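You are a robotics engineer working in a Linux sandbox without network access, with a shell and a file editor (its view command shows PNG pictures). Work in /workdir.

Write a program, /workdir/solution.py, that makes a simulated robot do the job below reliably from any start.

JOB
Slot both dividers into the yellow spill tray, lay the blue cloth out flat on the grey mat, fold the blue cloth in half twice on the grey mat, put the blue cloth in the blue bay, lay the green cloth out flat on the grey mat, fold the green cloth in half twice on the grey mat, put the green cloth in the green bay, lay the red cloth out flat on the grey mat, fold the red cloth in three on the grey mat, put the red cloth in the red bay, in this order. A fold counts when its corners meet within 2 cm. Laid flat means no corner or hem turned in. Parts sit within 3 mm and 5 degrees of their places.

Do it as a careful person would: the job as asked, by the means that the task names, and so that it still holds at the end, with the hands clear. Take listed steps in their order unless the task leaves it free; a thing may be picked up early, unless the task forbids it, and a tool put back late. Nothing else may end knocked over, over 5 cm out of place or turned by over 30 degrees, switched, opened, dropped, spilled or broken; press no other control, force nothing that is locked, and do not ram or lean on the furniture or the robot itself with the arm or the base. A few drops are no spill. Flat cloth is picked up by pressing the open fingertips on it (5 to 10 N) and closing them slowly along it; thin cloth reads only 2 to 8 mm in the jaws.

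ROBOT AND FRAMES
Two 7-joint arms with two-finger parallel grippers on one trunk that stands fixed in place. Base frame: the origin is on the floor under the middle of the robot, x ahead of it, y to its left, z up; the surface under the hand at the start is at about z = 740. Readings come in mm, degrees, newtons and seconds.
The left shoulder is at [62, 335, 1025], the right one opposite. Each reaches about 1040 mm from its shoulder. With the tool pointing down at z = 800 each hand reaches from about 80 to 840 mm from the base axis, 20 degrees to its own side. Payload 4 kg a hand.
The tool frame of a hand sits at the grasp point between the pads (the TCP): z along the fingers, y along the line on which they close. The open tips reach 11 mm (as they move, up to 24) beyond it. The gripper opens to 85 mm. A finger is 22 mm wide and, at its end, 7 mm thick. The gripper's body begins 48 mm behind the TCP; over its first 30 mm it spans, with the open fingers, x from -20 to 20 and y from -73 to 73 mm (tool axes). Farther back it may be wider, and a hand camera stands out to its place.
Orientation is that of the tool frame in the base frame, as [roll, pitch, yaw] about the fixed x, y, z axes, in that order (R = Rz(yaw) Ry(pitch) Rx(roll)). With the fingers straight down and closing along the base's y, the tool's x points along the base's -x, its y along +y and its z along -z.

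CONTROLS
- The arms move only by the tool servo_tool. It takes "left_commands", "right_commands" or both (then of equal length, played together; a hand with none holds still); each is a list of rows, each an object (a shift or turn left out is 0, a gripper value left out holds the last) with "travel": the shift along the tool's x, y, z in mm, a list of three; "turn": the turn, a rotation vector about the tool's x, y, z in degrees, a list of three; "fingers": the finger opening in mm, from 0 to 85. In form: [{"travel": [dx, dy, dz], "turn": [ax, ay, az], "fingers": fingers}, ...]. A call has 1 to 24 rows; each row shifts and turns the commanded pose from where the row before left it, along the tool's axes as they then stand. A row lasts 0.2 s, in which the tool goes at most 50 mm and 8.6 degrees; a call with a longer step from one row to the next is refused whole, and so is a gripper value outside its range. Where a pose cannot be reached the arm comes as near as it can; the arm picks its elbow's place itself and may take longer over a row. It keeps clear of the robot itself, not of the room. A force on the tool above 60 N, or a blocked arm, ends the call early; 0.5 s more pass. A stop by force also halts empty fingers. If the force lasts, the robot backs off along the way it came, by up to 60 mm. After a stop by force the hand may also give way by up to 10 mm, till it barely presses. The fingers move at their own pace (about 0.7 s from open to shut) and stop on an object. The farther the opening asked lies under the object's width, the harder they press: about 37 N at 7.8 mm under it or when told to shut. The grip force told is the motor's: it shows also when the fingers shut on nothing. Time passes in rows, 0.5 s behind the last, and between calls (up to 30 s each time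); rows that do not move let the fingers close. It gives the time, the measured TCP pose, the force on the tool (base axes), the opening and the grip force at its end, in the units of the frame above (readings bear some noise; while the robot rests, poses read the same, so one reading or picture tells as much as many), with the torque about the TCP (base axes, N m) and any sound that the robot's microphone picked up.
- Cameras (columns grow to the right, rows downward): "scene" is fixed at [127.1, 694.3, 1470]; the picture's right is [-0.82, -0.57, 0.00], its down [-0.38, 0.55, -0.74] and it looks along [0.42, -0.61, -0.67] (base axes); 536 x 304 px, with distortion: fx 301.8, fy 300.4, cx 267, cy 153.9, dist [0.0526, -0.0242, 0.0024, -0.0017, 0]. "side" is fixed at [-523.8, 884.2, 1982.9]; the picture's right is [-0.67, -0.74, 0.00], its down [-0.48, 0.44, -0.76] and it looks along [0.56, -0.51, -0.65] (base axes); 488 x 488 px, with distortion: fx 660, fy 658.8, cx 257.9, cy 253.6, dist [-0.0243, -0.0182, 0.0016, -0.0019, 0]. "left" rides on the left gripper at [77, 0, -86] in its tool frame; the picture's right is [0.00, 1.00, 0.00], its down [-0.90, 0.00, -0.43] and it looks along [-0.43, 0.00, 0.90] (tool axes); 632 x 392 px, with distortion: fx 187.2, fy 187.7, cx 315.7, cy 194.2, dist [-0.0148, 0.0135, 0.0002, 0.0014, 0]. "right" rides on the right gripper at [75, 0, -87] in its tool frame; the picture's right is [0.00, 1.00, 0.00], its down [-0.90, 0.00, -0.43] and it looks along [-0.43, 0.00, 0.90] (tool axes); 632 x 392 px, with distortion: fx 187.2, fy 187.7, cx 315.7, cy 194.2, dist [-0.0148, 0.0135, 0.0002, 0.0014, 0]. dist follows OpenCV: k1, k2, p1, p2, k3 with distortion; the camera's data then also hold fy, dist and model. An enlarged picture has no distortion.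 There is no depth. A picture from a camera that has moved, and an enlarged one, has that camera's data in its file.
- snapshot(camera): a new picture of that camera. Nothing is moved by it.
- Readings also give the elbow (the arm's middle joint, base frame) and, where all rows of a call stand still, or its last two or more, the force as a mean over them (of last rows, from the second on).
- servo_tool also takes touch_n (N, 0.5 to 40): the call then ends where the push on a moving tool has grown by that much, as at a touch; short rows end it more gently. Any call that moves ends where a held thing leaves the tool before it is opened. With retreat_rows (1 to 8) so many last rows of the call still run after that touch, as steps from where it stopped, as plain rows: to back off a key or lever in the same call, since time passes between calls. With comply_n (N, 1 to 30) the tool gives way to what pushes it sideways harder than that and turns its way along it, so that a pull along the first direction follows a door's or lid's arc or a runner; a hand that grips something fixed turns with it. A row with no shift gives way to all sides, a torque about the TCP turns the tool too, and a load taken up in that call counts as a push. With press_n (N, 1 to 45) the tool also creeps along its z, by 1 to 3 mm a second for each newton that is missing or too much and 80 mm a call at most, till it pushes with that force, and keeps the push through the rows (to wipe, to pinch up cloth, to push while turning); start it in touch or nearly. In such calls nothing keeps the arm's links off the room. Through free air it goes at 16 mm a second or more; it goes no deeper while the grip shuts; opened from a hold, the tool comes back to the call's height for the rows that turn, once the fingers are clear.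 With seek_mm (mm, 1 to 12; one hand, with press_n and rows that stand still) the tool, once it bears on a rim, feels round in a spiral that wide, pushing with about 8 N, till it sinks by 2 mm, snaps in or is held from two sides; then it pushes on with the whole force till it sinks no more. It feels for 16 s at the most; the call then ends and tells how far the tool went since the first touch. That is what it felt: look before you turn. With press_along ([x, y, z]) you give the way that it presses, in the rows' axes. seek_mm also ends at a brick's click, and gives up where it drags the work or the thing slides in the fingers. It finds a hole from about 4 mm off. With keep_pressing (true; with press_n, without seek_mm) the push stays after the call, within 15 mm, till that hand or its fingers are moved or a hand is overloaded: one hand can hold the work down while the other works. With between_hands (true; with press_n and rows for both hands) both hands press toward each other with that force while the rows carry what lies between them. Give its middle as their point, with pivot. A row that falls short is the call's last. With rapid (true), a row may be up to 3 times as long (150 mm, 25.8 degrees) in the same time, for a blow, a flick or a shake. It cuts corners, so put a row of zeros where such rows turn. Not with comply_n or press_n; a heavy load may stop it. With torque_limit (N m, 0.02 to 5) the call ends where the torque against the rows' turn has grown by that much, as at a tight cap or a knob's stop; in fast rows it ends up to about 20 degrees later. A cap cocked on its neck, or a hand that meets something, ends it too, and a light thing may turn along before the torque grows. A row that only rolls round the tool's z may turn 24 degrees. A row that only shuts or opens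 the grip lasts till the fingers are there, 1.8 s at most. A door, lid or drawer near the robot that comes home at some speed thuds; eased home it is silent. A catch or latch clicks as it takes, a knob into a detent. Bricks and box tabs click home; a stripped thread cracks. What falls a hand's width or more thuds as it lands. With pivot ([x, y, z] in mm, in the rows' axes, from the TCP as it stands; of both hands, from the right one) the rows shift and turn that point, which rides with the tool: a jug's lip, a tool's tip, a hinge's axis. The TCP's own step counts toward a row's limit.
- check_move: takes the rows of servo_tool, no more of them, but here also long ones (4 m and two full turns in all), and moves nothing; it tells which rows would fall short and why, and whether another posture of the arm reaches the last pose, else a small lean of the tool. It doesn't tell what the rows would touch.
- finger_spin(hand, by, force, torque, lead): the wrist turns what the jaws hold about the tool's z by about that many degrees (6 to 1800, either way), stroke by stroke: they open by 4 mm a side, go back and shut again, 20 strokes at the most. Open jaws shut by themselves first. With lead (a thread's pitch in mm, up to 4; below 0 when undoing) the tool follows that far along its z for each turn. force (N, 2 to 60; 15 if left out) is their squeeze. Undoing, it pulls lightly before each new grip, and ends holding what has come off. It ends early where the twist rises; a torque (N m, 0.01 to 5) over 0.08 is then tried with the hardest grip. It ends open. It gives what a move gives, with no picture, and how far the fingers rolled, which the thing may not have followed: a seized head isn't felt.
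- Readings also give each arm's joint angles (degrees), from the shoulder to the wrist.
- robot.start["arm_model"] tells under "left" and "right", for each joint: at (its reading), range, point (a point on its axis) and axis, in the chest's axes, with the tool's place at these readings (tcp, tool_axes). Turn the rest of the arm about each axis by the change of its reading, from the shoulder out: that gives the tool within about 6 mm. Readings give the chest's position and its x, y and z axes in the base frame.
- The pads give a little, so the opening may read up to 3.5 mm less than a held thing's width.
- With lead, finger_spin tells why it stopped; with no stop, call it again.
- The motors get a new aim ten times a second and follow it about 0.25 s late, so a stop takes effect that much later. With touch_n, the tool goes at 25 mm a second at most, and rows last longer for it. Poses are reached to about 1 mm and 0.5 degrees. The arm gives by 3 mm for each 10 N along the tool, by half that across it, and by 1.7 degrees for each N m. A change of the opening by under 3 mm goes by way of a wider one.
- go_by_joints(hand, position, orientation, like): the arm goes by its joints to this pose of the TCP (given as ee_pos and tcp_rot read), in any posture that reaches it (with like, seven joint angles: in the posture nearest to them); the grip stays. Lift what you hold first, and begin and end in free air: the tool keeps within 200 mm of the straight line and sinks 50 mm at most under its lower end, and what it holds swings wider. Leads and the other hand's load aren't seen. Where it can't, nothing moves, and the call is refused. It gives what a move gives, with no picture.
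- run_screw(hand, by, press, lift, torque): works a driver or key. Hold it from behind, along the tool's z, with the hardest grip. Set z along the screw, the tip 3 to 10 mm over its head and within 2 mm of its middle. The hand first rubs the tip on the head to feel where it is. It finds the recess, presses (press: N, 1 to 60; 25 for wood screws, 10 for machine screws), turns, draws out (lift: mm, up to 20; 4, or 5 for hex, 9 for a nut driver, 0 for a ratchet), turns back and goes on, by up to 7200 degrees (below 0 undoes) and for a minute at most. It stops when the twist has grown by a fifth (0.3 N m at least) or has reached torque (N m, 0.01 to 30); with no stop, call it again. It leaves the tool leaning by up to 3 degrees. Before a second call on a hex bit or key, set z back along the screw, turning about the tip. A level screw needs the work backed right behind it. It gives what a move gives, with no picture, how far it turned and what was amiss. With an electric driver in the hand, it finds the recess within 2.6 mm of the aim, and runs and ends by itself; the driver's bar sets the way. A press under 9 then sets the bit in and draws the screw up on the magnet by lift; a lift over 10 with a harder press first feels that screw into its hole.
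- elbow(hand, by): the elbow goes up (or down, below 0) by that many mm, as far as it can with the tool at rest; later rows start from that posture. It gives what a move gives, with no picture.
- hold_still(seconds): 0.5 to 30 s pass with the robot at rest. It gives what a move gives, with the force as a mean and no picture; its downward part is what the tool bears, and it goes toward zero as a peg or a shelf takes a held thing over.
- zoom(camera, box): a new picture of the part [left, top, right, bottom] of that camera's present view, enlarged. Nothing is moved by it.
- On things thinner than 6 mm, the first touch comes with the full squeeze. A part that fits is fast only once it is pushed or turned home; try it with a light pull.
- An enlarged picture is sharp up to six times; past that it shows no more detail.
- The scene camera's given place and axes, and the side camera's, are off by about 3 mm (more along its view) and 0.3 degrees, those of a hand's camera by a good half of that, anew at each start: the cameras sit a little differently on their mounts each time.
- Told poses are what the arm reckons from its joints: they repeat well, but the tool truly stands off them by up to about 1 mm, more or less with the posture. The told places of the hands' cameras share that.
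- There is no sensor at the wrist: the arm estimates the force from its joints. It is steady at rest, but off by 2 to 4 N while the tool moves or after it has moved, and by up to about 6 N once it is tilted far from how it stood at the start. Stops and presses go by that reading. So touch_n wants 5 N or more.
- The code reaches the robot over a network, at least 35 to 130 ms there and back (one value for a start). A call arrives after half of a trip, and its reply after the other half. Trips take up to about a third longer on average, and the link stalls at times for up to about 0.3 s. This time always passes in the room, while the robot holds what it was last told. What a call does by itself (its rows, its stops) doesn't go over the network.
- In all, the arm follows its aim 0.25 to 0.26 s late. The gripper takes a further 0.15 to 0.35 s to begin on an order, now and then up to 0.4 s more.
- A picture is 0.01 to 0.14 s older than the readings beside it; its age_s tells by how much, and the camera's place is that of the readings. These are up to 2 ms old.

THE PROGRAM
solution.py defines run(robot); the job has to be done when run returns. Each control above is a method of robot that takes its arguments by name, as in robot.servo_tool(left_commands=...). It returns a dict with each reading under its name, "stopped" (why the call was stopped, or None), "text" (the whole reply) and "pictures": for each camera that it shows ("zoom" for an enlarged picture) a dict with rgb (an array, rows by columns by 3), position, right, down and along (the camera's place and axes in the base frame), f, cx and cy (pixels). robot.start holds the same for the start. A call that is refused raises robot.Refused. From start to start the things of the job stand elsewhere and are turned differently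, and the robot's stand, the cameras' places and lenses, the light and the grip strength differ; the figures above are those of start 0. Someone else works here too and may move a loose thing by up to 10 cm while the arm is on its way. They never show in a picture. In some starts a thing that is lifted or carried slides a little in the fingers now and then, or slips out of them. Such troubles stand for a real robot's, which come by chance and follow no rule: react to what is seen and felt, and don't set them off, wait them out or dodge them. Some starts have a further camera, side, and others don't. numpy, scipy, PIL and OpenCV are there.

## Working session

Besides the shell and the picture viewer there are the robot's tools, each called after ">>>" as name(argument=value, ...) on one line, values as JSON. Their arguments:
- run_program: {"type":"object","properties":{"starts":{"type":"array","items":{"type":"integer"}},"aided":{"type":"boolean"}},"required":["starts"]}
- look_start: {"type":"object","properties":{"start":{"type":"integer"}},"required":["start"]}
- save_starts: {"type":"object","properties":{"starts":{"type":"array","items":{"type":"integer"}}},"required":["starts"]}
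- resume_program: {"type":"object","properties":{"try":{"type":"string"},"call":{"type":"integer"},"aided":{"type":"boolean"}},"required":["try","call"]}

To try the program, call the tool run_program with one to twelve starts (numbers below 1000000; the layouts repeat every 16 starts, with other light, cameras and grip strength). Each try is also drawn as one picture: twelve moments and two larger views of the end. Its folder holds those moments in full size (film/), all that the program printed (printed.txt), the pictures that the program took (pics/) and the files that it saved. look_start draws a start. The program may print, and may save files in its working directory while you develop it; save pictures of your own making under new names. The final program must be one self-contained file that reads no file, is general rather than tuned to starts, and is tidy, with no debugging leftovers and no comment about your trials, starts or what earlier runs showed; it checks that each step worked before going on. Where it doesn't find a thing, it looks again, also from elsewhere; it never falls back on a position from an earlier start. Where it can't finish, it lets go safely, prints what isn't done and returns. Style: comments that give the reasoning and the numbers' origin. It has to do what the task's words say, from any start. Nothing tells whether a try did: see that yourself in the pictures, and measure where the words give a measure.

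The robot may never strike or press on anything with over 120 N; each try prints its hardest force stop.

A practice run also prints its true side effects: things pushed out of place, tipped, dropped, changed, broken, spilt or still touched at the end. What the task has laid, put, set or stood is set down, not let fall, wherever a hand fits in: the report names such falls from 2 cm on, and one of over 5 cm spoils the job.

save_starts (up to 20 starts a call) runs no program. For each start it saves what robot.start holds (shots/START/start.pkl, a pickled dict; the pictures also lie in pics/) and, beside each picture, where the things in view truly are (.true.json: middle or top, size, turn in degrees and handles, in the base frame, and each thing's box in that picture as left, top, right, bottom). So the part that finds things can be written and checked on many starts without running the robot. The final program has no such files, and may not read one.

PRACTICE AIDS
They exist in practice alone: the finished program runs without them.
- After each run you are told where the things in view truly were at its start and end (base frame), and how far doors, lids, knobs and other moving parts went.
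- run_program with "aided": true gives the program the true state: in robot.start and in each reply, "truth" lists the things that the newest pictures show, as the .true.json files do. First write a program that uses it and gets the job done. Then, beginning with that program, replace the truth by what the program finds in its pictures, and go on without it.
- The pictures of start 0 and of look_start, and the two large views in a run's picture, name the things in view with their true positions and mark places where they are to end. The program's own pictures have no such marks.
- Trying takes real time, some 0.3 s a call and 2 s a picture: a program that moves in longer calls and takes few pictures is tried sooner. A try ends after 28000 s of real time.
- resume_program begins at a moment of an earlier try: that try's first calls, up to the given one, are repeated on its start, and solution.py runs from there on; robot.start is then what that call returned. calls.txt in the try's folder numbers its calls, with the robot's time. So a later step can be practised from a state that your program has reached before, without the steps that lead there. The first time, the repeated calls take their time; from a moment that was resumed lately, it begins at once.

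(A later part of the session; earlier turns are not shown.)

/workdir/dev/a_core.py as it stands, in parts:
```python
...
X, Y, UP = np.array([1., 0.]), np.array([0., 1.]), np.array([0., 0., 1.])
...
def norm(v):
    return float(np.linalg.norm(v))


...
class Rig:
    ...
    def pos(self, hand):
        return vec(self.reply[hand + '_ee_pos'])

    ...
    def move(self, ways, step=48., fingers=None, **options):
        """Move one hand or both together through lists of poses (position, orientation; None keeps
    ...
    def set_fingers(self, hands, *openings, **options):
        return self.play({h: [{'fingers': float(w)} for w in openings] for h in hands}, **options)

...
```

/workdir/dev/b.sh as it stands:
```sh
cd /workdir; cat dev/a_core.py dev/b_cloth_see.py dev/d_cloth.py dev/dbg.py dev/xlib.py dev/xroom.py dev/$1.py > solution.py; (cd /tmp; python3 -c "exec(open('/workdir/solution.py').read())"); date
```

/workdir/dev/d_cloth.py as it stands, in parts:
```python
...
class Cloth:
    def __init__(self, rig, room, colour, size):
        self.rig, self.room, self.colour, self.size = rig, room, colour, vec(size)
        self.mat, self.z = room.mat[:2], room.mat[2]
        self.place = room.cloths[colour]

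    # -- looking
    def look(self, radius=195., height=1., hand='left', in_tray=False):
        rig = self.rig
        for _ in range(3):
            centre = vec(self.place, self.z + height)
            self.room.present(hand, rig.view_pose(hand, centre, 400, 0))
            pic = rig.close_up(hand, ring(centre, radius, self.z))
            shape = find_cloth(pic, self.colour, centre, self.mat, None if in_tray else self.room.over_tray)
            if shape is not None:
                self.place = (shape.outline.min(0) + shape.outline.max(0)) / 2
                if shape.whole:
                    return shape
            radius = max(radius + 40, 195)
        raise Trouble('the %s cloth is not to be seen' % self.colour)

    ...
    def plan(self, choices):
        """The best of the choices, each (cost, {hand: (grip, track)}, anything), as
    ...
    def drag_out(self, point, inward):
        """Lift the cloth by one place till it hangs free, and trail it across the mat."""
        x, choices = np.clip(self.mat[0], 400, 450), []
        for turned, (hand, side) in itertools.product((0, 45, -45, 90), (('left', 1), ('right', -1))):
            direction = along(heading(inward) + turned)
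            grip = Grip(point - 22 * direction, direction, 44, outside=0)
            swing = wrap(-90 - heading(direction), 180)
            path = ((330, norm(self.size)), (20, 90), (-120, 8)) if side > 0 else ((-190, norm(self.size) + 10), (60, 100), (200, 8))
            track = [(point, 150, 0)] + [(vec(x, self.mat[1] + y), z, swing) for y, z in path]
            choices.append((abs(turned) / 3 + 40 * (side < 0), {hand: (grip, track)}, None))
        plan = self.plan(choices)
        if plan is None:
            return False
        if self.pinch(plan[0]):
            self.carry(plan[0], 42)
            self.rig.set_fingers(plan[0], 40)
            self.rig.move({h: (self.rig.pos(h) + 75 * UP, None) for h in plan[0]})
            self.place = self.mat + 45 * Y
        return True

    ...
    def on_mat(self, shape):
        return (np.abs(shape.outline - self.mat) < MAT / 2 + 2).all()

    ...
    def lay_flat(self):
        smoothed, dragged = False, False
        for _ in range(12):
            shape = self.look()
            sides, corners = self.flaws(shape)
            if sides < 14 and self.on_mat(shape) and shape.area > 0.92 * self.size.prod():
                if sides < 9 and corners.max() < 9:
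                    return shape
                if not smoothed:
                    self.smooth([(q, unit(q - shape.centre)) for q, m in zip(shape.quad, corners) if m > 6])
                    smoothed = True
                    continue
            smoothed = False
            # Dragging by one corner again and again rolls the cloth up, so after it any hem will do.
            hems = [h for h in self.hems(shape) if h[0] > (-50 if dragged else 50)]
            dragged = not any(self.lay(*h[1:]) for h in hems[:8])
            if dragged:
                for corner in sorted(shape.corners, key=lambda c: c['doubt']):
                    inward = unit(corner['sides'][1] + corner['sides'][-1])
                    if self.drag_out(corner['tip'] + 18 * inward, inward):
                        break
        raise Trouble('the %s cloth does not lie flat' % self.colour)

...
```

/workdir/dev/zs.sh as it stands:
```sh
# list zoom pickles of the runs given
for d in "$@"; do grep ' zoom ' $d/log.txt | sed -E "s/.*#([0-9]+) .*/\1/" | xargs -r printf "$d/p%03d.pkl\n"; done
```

View /tmp/m.png

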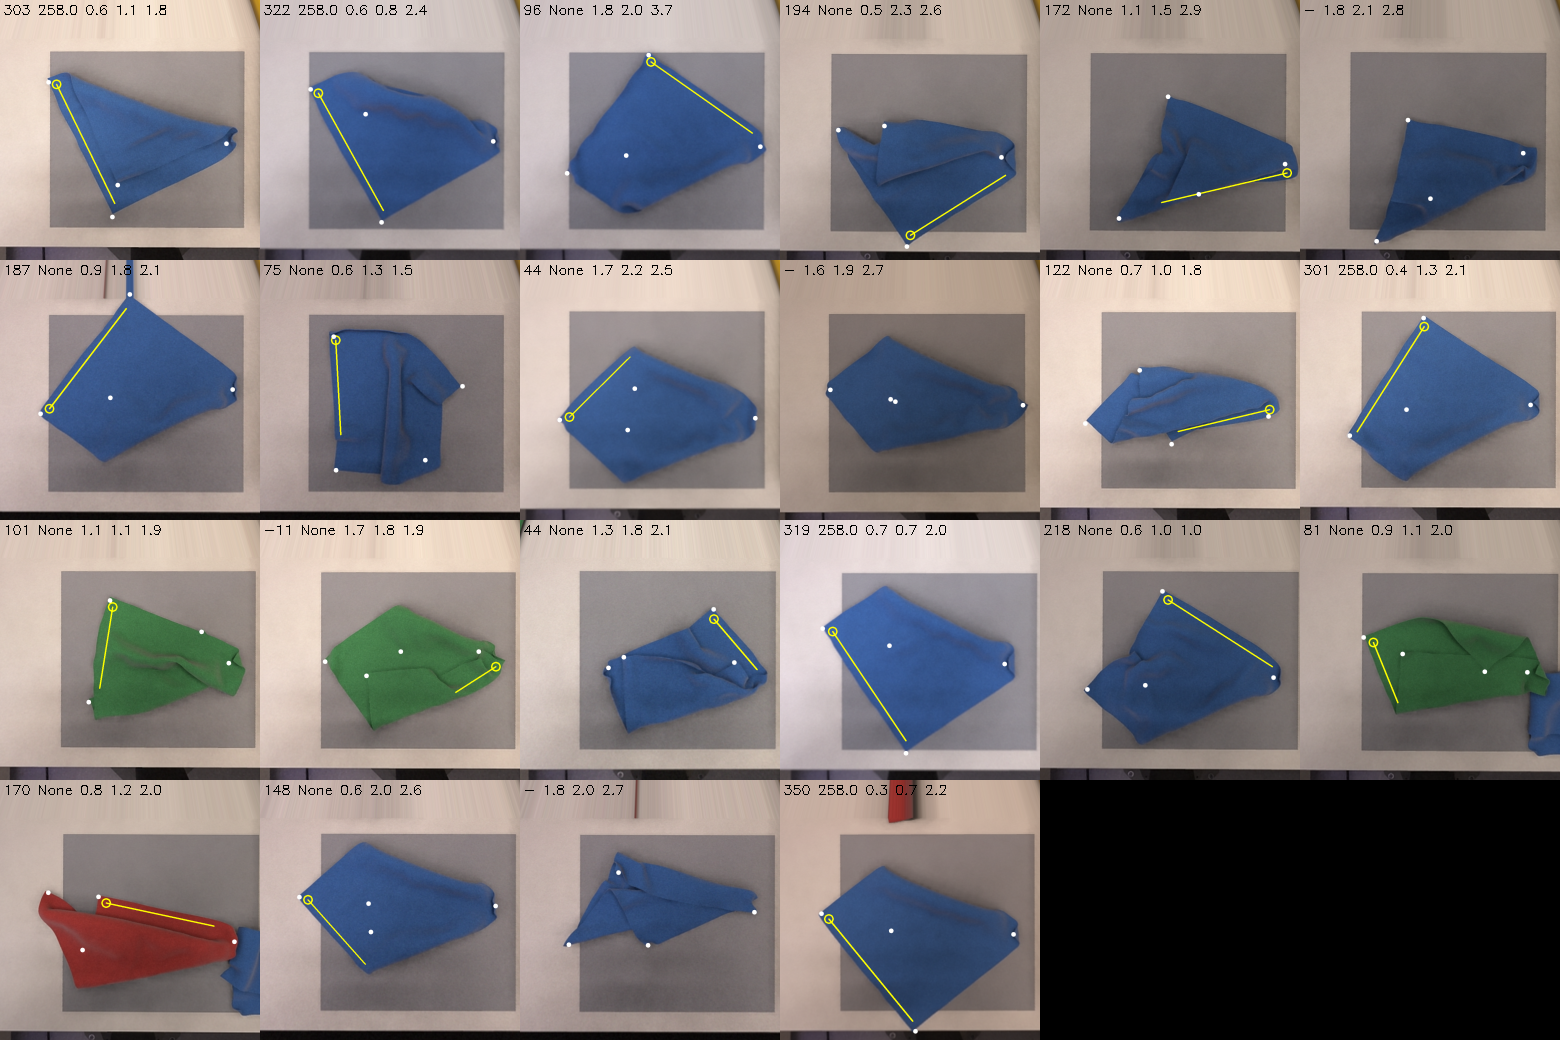

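```bash
cd /workdir; python3 - <<'E'
s=open('dev/d_cloth.py').read()
s=s.replace('''            smoothed = False
            # Dragging''','''            smoothed = False
            if dragged:
                # What hung lowest is a corner of the cloth's own, and what was held is bunched up.
                for corner in shape.corners:
                    distance = norm(corner['tip'] - self.held)
                    corner['doubt'] *= 0.5 if distance > 0.82 * norm(self.size) else 2 if distance < 50 else 1
            # Dragging''')
s=s.replace('''            self.rig.set_fingers(plan[0], 40)
            self.rig.move({h: (self.rig.pos(h) + 75 * UP, None) for h in plan[0]})
            self.place = self.mat + 45 * Y
''','''            hand = next(iter(plan[0]))
            self.rig.set_fingers([hand], 40)
            self.rig.move({hand: (self.rig.pos(hand) + 75 * UP, None)})
            self.place, self.held = self.mat + 45 * Y, self.rig.pos(hand)[:2]
''')
s=s.replace("        self.place = room.cloths[colour]\n","        self.place = self.held = room.cloths[colour]\n")
s=s.replace('''        return shape
''','''        return shape
''')
open('dev/d_cloth.py','w').write(s)
E
bash dev/b.sh x9; bash dev/zs.sh runs/010_start2 | tr '\n' ' ' | sed 's#runs/010_start2/##g'; time python3 dev/fake.py 2 $(bash dev/zs.sh runs/010_start2) 2>&1 | tail -5; grep -E "OP|PLAN|SEEN" /tmp/fake_start1/log.txt | cut -c1-110 | head -60
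```

```text
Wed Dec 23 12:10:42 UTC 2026
p004.pkl p013.pkl p022.pkl p034.pkl p041.pkl p051.pkl p059.pkl p068.pkl p077.pkl p079.pkl p088.pkl p097.pkl p107.pkl p116.pkl p128.pkl p138.pkl p146.pkl p157.pkl p166.pkl p168.pkl p177.pkl p186.pkl p191.pkl p198.pkl p207.pkl p217.pkl p228.pkl     G={}; exec(open('/workdir/solution.py').read(),G); G['run'](Fake(int(sys.argv[1]),['/workdir/'+p for p in sys.argv[2:]]))
                                                       ~~~~~~~~^^^^^^^^^^^^^^^^^^^^^^^^^^^^^^^^^^^^^^^^^^^^^^^^^^^^^^^^^^^^^^
  File "<string>", line 852, in run
  File "<string>", line 696, in lay_flat
Trouble: the blue cloth does not lie flat
   1 SEEN 16261 [134. 114. 169. 240.] [  8.  13.   2. 108.] [[342, 312], [461, 252], [523, 348], [476, 510]]
   1 OP single
   1 PLAN [('left', 2)]
   2 SEEN 45109 [324. 288. 219.  91.] [ 1. 56.  2.  1.] [[359, 81], [442, -233], [592, 13], [419, 148]]
   2 OP lay212
   2 PLAN [('left', 2), ('right', 2)]
   3 SEEN 63514 [258. 249. 257. 245.] [1. 0. 9. 2.] [[345, 86], [344, -172], [594, -171], [589, 85]]
   3 OP smooth1
   3 PLAN [('right', 2)]
   4 SEEN 64408 [260. 252. 258. 243.] [0. 1. 4. 2.] [[344, 86], [344, -174], [596, -172], [588, 85]]
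   4 OP lay230W
   4 PLAN [('left', 2), ('right', 2)]
   5 SEEN 64149 [252. 257. 244. 260.] [1. 8. 1. 1.] [[345, -174], [596, -173], [590, 84], [346, 86]]
   5 OP smooth1
   5 PLAN [('right', 2)]
   6 SEEN 33389 [133. 263. 129. 256.] [10.  2.  3.  8.] [[321, -169], [453, -175], [463, 87], [334, 88]]
   6 OP lay179
   7 PLAN [('left', 2), ('right', 2)]
   7 SEEN 35159 [145. 263. 130. 255.] [16.  2.  2.  0.] [[309, -165], [453, -177], [462, 86], [333, 89]]
   7 OP single
   8 PLAN [('left', 2)]
   8 SEEN 18556 [145. 129. 136. 140.] [10.  3.  2.  2.] [[311, -166], [456, -171], [455, -43], [320, -27]]
   8 OP single
   9 PLAN [('left', 2)]
   9 SEEN 11514 [ 82. 141.  86. 142.] [13.  0.  0.  1.] [[316, -150], [329, -231], [470, -231], [457, -146]]
   9 OP lay116
  12 PLAN [('left', 16), ('right', 8)]
  13 SEEN 9151 [ 72. 161.  91.  90.] [ 0.  1. 16.  0.] [[330, -160], [318, -231], [479, -231], [420, -162]]
  13 OP single
  13 PLAN [('left', 2)]
  14 SEEN 8836 [ 66. 183. 141.  56.] [ 1.  0. 46.  9.] [[330, -166], [318, -231], [500, -231], [384, -151]]
  14 OP single
  14 PLAN [('left', 2)]
  15 SEEN 9743 [ 74. 139.  66. 131.] [3. 0. 0. 9.] [[333, -158], [318, -231], [457, -231], [464, -166]]
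  15 OP single
  16 PLAN [('left', 2)]
real	0m16.317s
user	0m14.622s
sys	0m1.685s
```

```bash
cd /workdir; python3 - <<'E'
s=open('dev/d_cloth.py').read()
s=s.replace('''            if sides < 14 and self.on_mat(shape) and shape.area > 0.92 * self.size.prod():
                if sides < 9 and corners.max() < 9:''','''            if sides < 18 and self.on_mat(shape) and shape.area > 0.92 * self.size.prod():
                if sides < 14 and corners.max() < (10 if smoothed else 6):''')
s=s.replace("for q, m in zip(shape.quad, corners) if m > 6])","for q, m in zip(shape.quad, corners) if m > 5])")
open('dev/d_cloth.py','w').write(s)
E
bash dev/b.sh x9; R=runs/010_start2; python3 dev/fake.py 2 $R/p116.pkl $R/p128.pkl 2>&1 | tail -3; grep -E "OP|PLAN|SEEN" /tmp/fake_start1/log.txt | cut -c1-110 | head -20;  python3 dev/fake.py 3 runs/015_start3/p002.pkl 2>&1 | tail -1; grep -l . /dev/null; grep -B3 "OP fold1" runs/010_start2/log.txt | grep -E "zoom|SEEN"
```

```text
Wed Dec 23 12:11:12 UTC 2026
  File "<string>", line 836, in g
  File "<string>", line 484, in look
Trouble: the blue cloth is not to be seen
Trouble: the blue cloth does not lie flat
 195 #34 zoom left iron
 195 SEEN 64427 [260. 252. 258. 244.] [0. 0. 4. 3.] [[344, 86], [344, -174], [596, -173], [588, 85]]
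 241 #41 zoom left fold1 b36/5 n4 t0 p15 s35
 241 SEEN 64149 [252. 257. 244. 260.] [1. 8. 1. 1.] [[345, -174], [596, -173], [590, 84], [346, 86]]
 902 #128 zoom left iron
 902 SEEN 66416 [255. 259. 256. 260.] [0. 2. 1. 0.] [[336, -157], [590, -174], [608, 85], [353, 103]]
```

```bash
cd /workdir; R=runs/010_start2; python3 dev/fake.py 2 $R/p022.pkl $R/p034.pkl $R/p051.pkl $R/p068.pkl 2>&1 | tail -3; grep -E "OP|PLAN|SEEN" /tmp/fake_start1/log.txt | cut -c1-110 | head -20; sed -i 's/sides < 14 and/sides < 15 and/' dev/d_cloth.py; bash dev/b.sh x9;  python3 dev/fake.py 2 $R/p022.pkl $R/p034.pkl $R/p051.pkl $R/p068.pkl 2>&1 | tail -3; grep -E "OP|PLAN|SEEN" /tmp/fake_start1/log.txt | cut -c1-110 | head -20
```

```text
  File "<string>", line 852, in run
  File "<string>", line 696, in lay_flat
Trouble: the blue cloth does not lie flat
   1 SEEN 12505 [ 51. 247.  50. 250.] [2. 0. 1. 1.] [[344, 86], [344, 35], [591, 35], [593, 85]]
   1 OP lay219W
   2 PLAN [('left', 2), ('right', 2)]
   2 SEEN 64427 [260. 252. 258. 244.] [0. 0. 4. 3.] [[344, 86], [344, -174], [596, -173], [588, 85]]
   2 OP smooth0
   3 SEEN 33386 [133. 263. 128. 256.] [10.  2.  3.  8.] [[321, -168], [453, -176], [463, 87], [334, 88]]
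   3 OP lay179
   3 PLAN [('left', 2), ('right', 2)]
   4 SEEN 18556 [145. 129. 136. 140.] [10.  3.  2.  2.] [[311, -166], [456, -171], [455, -43], [320, -27]]
   4 OP single
   4 PLAN [('left', 2)]
   5 SEEN 18556 [145. 129. 136. 140.] [10.  3.  2.  2.] [[311, -166], [456, -171], [455, -43], [320, -27]]
   5 OP single
   5 PLAN [('left', 2)]
   6 SEEN 18556 [145. 129. 136. 140.] [10.  3.  2.  2.] [[311, -166], [456, -171], [455, -43], [320, -27]]
   6 OP single
   6 PLAN [('left', 2)]
   7 SEEN 18556 [145. 129. 136. 140.] [10.  3.  2.  2.] [[311, -166], [456, -171], [455, -43], [320, -27]]
   7 OP single
   7 PLAN [('left', 2)]
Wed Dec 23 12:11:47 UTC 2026
  File "<string>", line 836, in g
  File "<string>", line 484, in look
Trouble: the green cloth is not to be seen
   1 SEEN 12505 [ 51. 247.  50. 250.] [2. 0. 1. 1.] [[344, 86], [344, 35], [591, 35], [593, 85]]
   1 OP lay219W
   2 PLAN [('left', 2), ('right', 2)]
   2 SEEN 64427 [260. 252. 258. 244.] [0. 0. 4. 3.] [[344, 86], [344, -174], [596, -173], [588, 85]]
   2 OP fold1 p0 t4 b40
   4 PLAN [('right', 2), ('left', 2)]
   4 SEEN 33055 [132. 262. 128. 255.] [10.  2.  3.  8.] [[322, -168], [454, -175], [463, 87], [335, 87]]
   4 OP fold2 p1 t2 b34
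   5 PLAN [('left', 2), ('right', 24)]
   6 SEEN 18184 [143. 129. 135. 136.] [8. 4. 2. 2.] [[314, -163], [457, -171], [456, -43], [321, -27]]
   6 OP stow p1 t4 b34
   6 PLAN [('right', 4)]
   7 SEEN 17903 [142. 126. 135. 139.] [11.  3.  2.  3.] [[315, -166], [457, -168], [456, -43], [323, -27]]
```

>>> run_program(starts=[0,1,2,4,7,11], aided=true)

```text
start 0: the program ran to its end; ended at 647 s after 233 calls; force stops 0; side effects: none; picture: runs/020_start0/film.png
truly, at the start (base frame, mm): long divider middle [787.0, -132.0, 760.0], turned -90.0 degrees; short divider middle [673.0, -217.0, 765.0], turned -84.0 degrees; blue cloth middle [387.0, 435.0, 757.0], its own corners [[378.0, 500.0, 741.0], [314.0, 404.0, 743.0], [398.0, 325.0, 743.0], [471.0, 517.0, 741.0]], 36% lying open; grey mat top [425.0, 60.0, 741.0], turned -90.0 degrees; blue bay top [369.0, -222.0, 744.0], turned -90.0 degrees; green cloth middle [704.0, 400.0, 755.0], its own corners [[713.0, 438.0, 741.0], [775.0, 392.0, 741.0], [700.0, 462.0, 773.0], [620.0, 463.0, 741.0]], 26% lying open; green bay top [540.0, -222.0, 744.0], turned -90.0 degrees; red cloth middle [686.0, 115.0, 758.0], its own corners [[669.0, 129.0, 741.0], [765.0, 20.0, 742.0], [666.0, 57.0, 781.0], [664.0, 231.0, 742.0]], 27% lying open; red bay top [455.0, -374.0, 744.0], turned -90.0 degrees; spill tray middle [455.0, -290.0, 757.0], turned -90.0 degrees; divider stand middle [694.0, -214.0, 748.0], turned -84.0 degrees
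truly, at the end (base frame, mm): long divider middle [788.0, -132.0, 760.0], turned -90.0 degrees; short divider middle [673.0, -217.0, 765.0], turned -84.0 degrees; blue cloth middle [359.0, -239.0, 758.0], its own corners [[297.0, -228.0, 745.0], [327.0, -157.0, 757.0], [476.0, -246.0, 745.0], [296.0, -232.0, 762.0]], 28% lying open; grey mat top [425.0, 60.0, 741.0], turned -90.0 degrees; blue bay top [370.0, -224.0, 744.0], turned -90.0 degrees; green cloth middle [540.0, -216.0, 752.0], its own corners [[477.0, -165.0, 747.0], [489.0, -168.0, 745.0], [475.0, -173.0, 752.0], [478.0, -155.0, 760.0]], 24% lying open; green bay top [541.0, -223.0, 744.0], turned -90.0 degrees; red cloth middle [440.0, -378.0, 749.0], its own corners [[320.0, -334.0, 761.0], [320.0, -417.0, 749.0], [558.0, -406.0, 753.0], [560.0, -340.0, 774.0]], 34% lying open; red bay top [456.0, -375.0, 744.0], turned -90.0 degrees; spill tray middle [455.0, -291.0, 757.0], turned -90.0 degrees

start 1: the program crashed; ended at 735 s after 248 calls; force stops 0; side effects: none; picture: runs/020_start1/film.png
truly, at the start (base frame, mm): long divider middle [771.0, -281.0, 765.0], turned -108.0 degrees; short divider middle [729.0, -267.0, 765.0], turned -108.0 degrees; blue cloth middle [445.0, 393.0, 754.0], its own corners [[407.0, 454.0, 741.0], [381.0, 362.0, 741.0], [520.0, 265.0, 746.0], [518.0, 496.0, 741.0]], 48% lying open; grey mat top [475.0, 10.0, 741.0], turned -90.0 degrees; blue bay top [419.0, -272.0, 744.0], turned -90.0 degrees; green cloth middle [697.0, 333.0, 754.0], its own corners [[696.0, 364.0, 741.0], [770.0, 334.0, 741.0], [719.0, 409.0, 769.0], [597.0, 367.0, 741.0]], 27% lying open; green bay top [590.0, -272.0, 744.0], turned -90.0 degrees; red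 cloth middle [757.0, 106.0, 757.0], its own corners [[735.0, 132.0, 741.0], [772.0, -6.0, 742.0], [715.0, 162.0, 759.0], [721.0, 220.0, 741.0]], 23% lying open; red bay top [505.0, -424.0, 744.0], turned -90.0 degrees; spill tray middle [505.0, -340.0, 757.0], turned -90.0 degrees; divider stand middle [750.0, -274.0, 748.0], turned -108.0 degrees
truly, at the end (base frame, mm): long divider middle [771.0, -281.0, 765.0], turned -108.0 degrees; short divider middle [729.0, -267.0, 765.0], turned -108.0 degrees; blue cloth middle [415.0, -266.0, 751.0], its own corners [[357.0, -220.0, 748.0], [365.0, -206.0, 758.0], [338.0, -221.0, 755.0], [353.0, -204.0, 751.0]], 26% lying open; grey mat top [475.0, 10.0, 741.0], turned -90.0 degrees; blue bay top [419.0, -272.0, 744.0], turned -90.0 degrees; green cloth middle [595.0, -264.0, 753.0], its own corners [[531.0, -208.0, 751.0], [545.0, -197.0, 755.0], [544.0, -209.0, 745.0], [531.0, -225.0, 756.0]], 24% lying open; green bay top [590.0, -272.0, 744.0], turned -90.0 degrees; red cloth middle [478.0, 0.0, 743.0], its own corners [[613.0, -138.0, 754.0], [582.0, 149.0, 748.0], [344.0, 139.0, 750.0], [362.0, -156.0, 742.0]], 97% lying open; red bay top [505.0, -424.0, 744.0], turned -90.0 degrees; divider stand middle [750.0, -274.0, 748.0], turned -108.0 degrees; spill tray middle [505.0, -340.0, 757.0], turned -90.0 degrees
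Traceback (most recent call last):
  File "solution.py", line 852, in run
    s = C.lay_flat()
  File "solution.py", line 696, in lay_flat
    raise Trouble('the %s cloth does not lie flat' % self.colour)
<run_path>.Trouble: the red cloth does not lie flat

start 2: the program crashed; ended at 470 s after 169 calls; force stops 0; side effects: none; picture: runs/020_start2/film.png
truly, at the start (base frame, mm): long divider middle [758.0, -299.0, 765.0], turned -95.0 degrees; short divider middle [714.0, -295.0, 765.0], turned -95.0 degrees; blue cloth middle [423.0, 335.0, 757.0], its own corners [[426.0, 369.0, 742.0], [373.0, 296.0, 741.0], [430.0, 255.0, 741.0], [505.0, 408.0, 742.0]], 26% lying open; grey mat top [475.0, -40.0, 741.0], turned -90.0 degrees; blue bay top [419.0, -322.0, 744.0], turned -90.0 degrees; green cloth middle [791.0, 272.0, 755.0], its own corners [[807.0, 308.0, 741.0], [870.0, 258.0, 741.0], [794.0, 340.0, 770.0], [675.0, 303.0, 741.0]], 26% lying open; green bay top [590.0, -322.0, 744.0], turned -90.0 degrees; red cloth middle [712.0, 9.0, 757.0], its own corners [[698.0, 31.0, 741.0], [723.0, -98.0, 742.0], [687.0, 24.0, 774.0], [672.0, 127.0, 741.0]], 25% lying open; red bay top [505.0, -474.0, 744.0], turned -90.0 degrees; spill tray middle [505.0, -390.0, 757.0], turned -90.0 degrees; divider stand middle [736.0, -297.0, 748.0], turned -95.0 degrees
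truly, at the end (base frame, mm): long divider middle [758.0, -299.0, 765.0], turned -95.0 degrees; short divider middle [714.0, -295.0, 765.0], turned -95.0 degrees; blue cloth middle [416.0, -311.0, 750.0], its own corners [[343.0, -275.0, 763.0], [350.0, -255.0, 750.0], [350.0, -256.0, 753.0], [348.0, -264.0, 751.0]], 25% lying open; grey mat top [475.0, -40.0, 741.0], turned -90.0 degrees; blue bay top [419.0, -322.0, 744.0], turned -90.0 degrees; green cloth middle [455.0, -24.0, 744.0], its own corners [[581.0, 100.0, 742.0], [572.0, -157.0, 742.0], [325.0, -148.0, 744.0], [344.0, 91.0, 742.0]], 98% lying open; green bay top [590.0, -322.0, 744.0], turned -90.0 degrees; red cloth middle [712.0, 9.0, 757.0], its own corners [[698.0, 31.0, 741.0], [723.0, -98.0, 742.0], [687.0, 24.0, 774.0], [672.0, 127.0, 741.0]], 25% lying open; red bay top [505.0, -474.0, 744.0], turned -90.0 degrees; spill tray middle [505.0, -390.0, 757.0], turned -90.0 degrees; divider stand middle [736.0, -297.0, 748.0], turned -95.0 degrees
Traceback (most recent call last):
  File "solution.py", line 852, in run
    s = C.lay_flat()
  File "solution.py", line 696, in lay_flat
    raise Trouble('the %s cloth does not lie flat' % self.colour)
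<run_path>.Trouble: the green cloth does not lie flat

start 4: the program crashed; ended at 778 s after 264 calls; force stops 0; side effects: none; picture: runs/020_start4/film.png
truly, at the start (base frame, mm): long divider middle [751.0, -164.0, 760.0], turned -78.0 degrees; short divider middle [623.0, -165.0, 765.0], turned -87.0 degrees; blue cloth middle [387.0, 436.0, 759.0], its own corners [[368.0, 489.0, 741.0], [326.0, 406.0, 741.0], [416.0, 316.0, 742.0], [457.0, 512.0, 741.0]], 38% lying open; grey mat top [375.0, 110.0, 741.0], turned -90.0 degrees; blue bay top [319.0, -172.0, 744.0], turned -90.0 degrees; green cloth middle [664.0, 370.0, 756.0], its own corners [[679.0, 399.0, 741.0], [723.0, 331.0, 751.0], [671.0, 432.0, 776.0], [573.0, 435.0, 741.0]], 25% lying open; green bay top [490.0, -172.0, 744.0], turned -90.0 degrees; red cloth middle [610.0, 176.0, 758.0], its own corners [[587.0, 196.0, 741.0], [643.0, 82.0, 742.0], [571.0, 225.0, 768.0], [570.0, 296.0, 741.0]], 23% lying open; red bay top [405.0, -324.0, 744.0], turned -90.0 degrees; spill tray middle [405.0, -240.0, 757.0], turned -90.0 degrees; divider stand middle [644.0, -164.0, 748.0], turned -87.0 degrees
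truly, at the end (base frame, mm): long divider middle [751.0, -164.0, 760.0], turned -78.0 degrees; short divider middle [623.0, -165.0, 765.0], turned -87.0 degrees; blue cloth middle [320.0, -166.0, 752.0], its own corners [[258.0, -129.0, 745.0], [263.0, -122.0, 757.0], [259.0, -103.0, 747.0], [273.0, -100.0, 750.0]], 25% lying open; grey mat top [375.0, 110.0, 741.0], turned -90.0 degrees; blue bay top [319.0, -172.0, 744.0], turned -90.0 degrees; green cloth middle [493.0, -162.0, 750.0], its own corners [[434.0, -109.0, 760.0], [437.0, -101.0, 749.0], [432.0, -102.0, 751.0], [442.0, -101.0, 752.0]], 23% lying open; green bay top [490.0, -172.0, 744.0], turned -90.0 degrees; red cloth middle [364.0, 305.0, 750.0], its own corners [[219.0, 305.0, 751.0], [283.0, 277.0, 772.0], [503.0, 312.0, 753.0], [463.0, 330.0, 741.0]], 25% lying open; red bay top [405.0, -324.0, 744.0], turned -90.0 degrees
Traceback (most recent call last):
  File "solution.py", line 852, in run
    s = C.lay_flat()
  File "solution.py", line 696, in lay_flat
    raise Trouble('the %s cloth does not lie flat' % self.colour)
<run_path>.Trouble: the red cloth does not lie flat

start 7: the program ran to its end; ended at 579 s after 209 calls; force stops 0; side effects: none; picture: runs/020_start7/film.png
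truly, at the start (base frame, mm): long divider middle [881.0, -241.0, 760.0], turned 80.0 degrees; short divider middle [724.0, -126.0, 765.0], turned -86.0 degrees; blue cloth middle [455.0, 403.0, 757.0], its own corners [[444.0, 458.0, 741.0], [390.0, 398.0, 741.0], [539.0, 298.0, 745.0], [518.0, 499.0, 741.0]], 40% lying open; grey mat top [475.0, 60.0, 741.0], turned -90.0 degrees; blue bay top [419.0, -222.0, 744.0], turned -90.0 degrees; green cloth middle [759.0, 383.0, 755.0], its own corners [[775.0, 418.0, 741.0], [828.0, 354.0, 742.0], [755.0, 443.0, 758.0], [678.0, 458.0, 741.0]], 27% lying open; green bay top [590.0, -222.0, 744.0], turned -90.0 degrees; red cloth middle [701.0, 118.0, 759.0], its own corners [[677.0, 153.0, 741.0], [714.0, 22.0, 742.0], [657.0, 110.0, 798.0], [666.0, 237.0, 741.0]], 24% lying open; red bay top [505.0, -374.0, 744.0], turned -90.0 degrees; spill tray middle [505.0, -290.0, 757.0], turned -90.0 degrees; divider stand middle [746.0, -125.0, 748.0], turned -86.0 degrees
truly, at the end (base frame, mm): long divider middle [881.0, -241.0, 760.0], turned 80.0 degrees; short divider middle [724.0, -126.0, 765.0], turned -86.0 degrees; blue cloth middle [424.0, -214.0, 752.0], its own corners [[363.0, -155.0, 746.0], [364.0, -159.0, 745.0], [369.0, -161.0, 751.0], [369.0, -152.0, 757.0]], 24% lying open; grey mat top [475.0, 60.0, 741.0], turned -90.0 degrees; blue bay top [419.0, -222.0, 744.0], turned -90.0 degrees; green cloth middle [582.0, -197.0, 759.0], its own corners [[658.0, -148.0, 779.0], [512.0, -153.0, 751.0], [532.0, -129.0, 797.0], [649.0, -119.0, 775.0]], 32% lying open; green bay top [590.0, -222.0, 744.0], turned -90.0 degrees; red cloth middle [496.0, -384.0, 750.0], its own corners [[613.0, -336.0, 755.0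], [603.0, -393.0, 745.0], [377.0, -422.0, 760.0], [381.0, -340.0, 748.0]], 33% lying open; red bay top [505.0, -374.0, 744.0], turned -90.0 degrees; spill tray middle [505.0, -290.0, 757.0], turned -90.0 degrees

start 11: the program crashed; ended at 555 s after 190 calls; force stops 1, the hardest at 60 N; side effects: none; picture: runs/020_start11/film.png
truly, at the start (base frame, mm): long divider middle [826.0, -270.0, 760.0], turned 65.0 degrees; short divider middle [672.0, -232.0, 765.0], turned -95.0 degrees; blue cloth middle [407.0, 258.0, 760.0], its own corners [[386.0, 313.0, 741.0], [324.0, 234.0, 746.0], [409.0, 191.0, 741.0], [453.0, 353.0, 741.0]], 31% lying open; grey mat top [425.0, -40.0, 741.0], turned -90.0 degrees; blue bay top [369.0, -322.0, 744.0], turned -90.0 degrees; green cloth middle [676.0, 305.0, 757.0], its own corners [[665.0, 348.0, 741.0], [744.0, 313.0, 741.0], [706.0, 370.0, 775.0], [554.0, 320.0, 741.0]], 26% lying open; green bay top [540.0, -322.0, 744.0], turned -90.0 degrees; red cloth middle [735.0, -17.0, 759.0], its own corners [[701.0, -2.0, 741.0], [763.0, -130.0, 742.0], [721.0, -29.0, 788.0], [653.0, 47.0, 741.0]], 25% lying open; red bay top [455.0, -474.0, 744.0], turned -90.0 degrees; spill tray middle [455.0, -390.0, 757.0], turned -90.0 degrees; divider stand middle [694.0, -233.0, 748.0], turned -95.0 degrees
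truly, at the end (base frame, mm): long divider middle [826.0, -270.0, 760.0], turned 65.0 degrees; short divider middle [672.0, -232.0, 765.0], turned -95.0 degrees; blue cloth middle [368.0, -316.0, 753.0], its own corners [[307.0, -259.0, 752.0], [312.0, -256.0, 746.0], [307.0, -269.0, 753.0], [340.0, -246.0, 752.0]], 24% lying open; grey mat top [425.0, -40.0, 741.0], turned -90.0 degrees; blue bay top [370.0, -325.0, 744.0], turned -90.0 degrees; green cloth middle [422.0, -43.0, 744.0], its own corners [[555.0, -167.0, 742.0], [539.0, 86.0, 754.0], [300.0, 76.0, 757.0], [319.0, -151.0, 753.0]], 96% lying open; green bay top [541.0, -324.0, 744.0], turned -90.0 degrees; red cloth middle [735.0, -17.0, 759.0], its own corners [[701.0, -2.0, 741.0], [763.0, -130.0, 742.0], [721.0, -29.0, 788.0], [653.0, 47.0, 741.0]], 25% lying open; red bay top [456.0, -477.0, 744.0], turned -90.0 degrees; divider stand middle [694.0, -233.0, 748.0], turned -95.0 degrees; spill tray middle [455.0, -393.0, 757.0], turned -90.0 degrees
Traceback (most recent call last):
  File "solution.py", line 852, in run
    s = C.lay_flat()
  File "solution.py", line 696, in lay_flat
    raise Trouble('the %s cloth does not lie flat' % self.colour)
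<run_path>.Trouble: the green cloth does not lie flat
```

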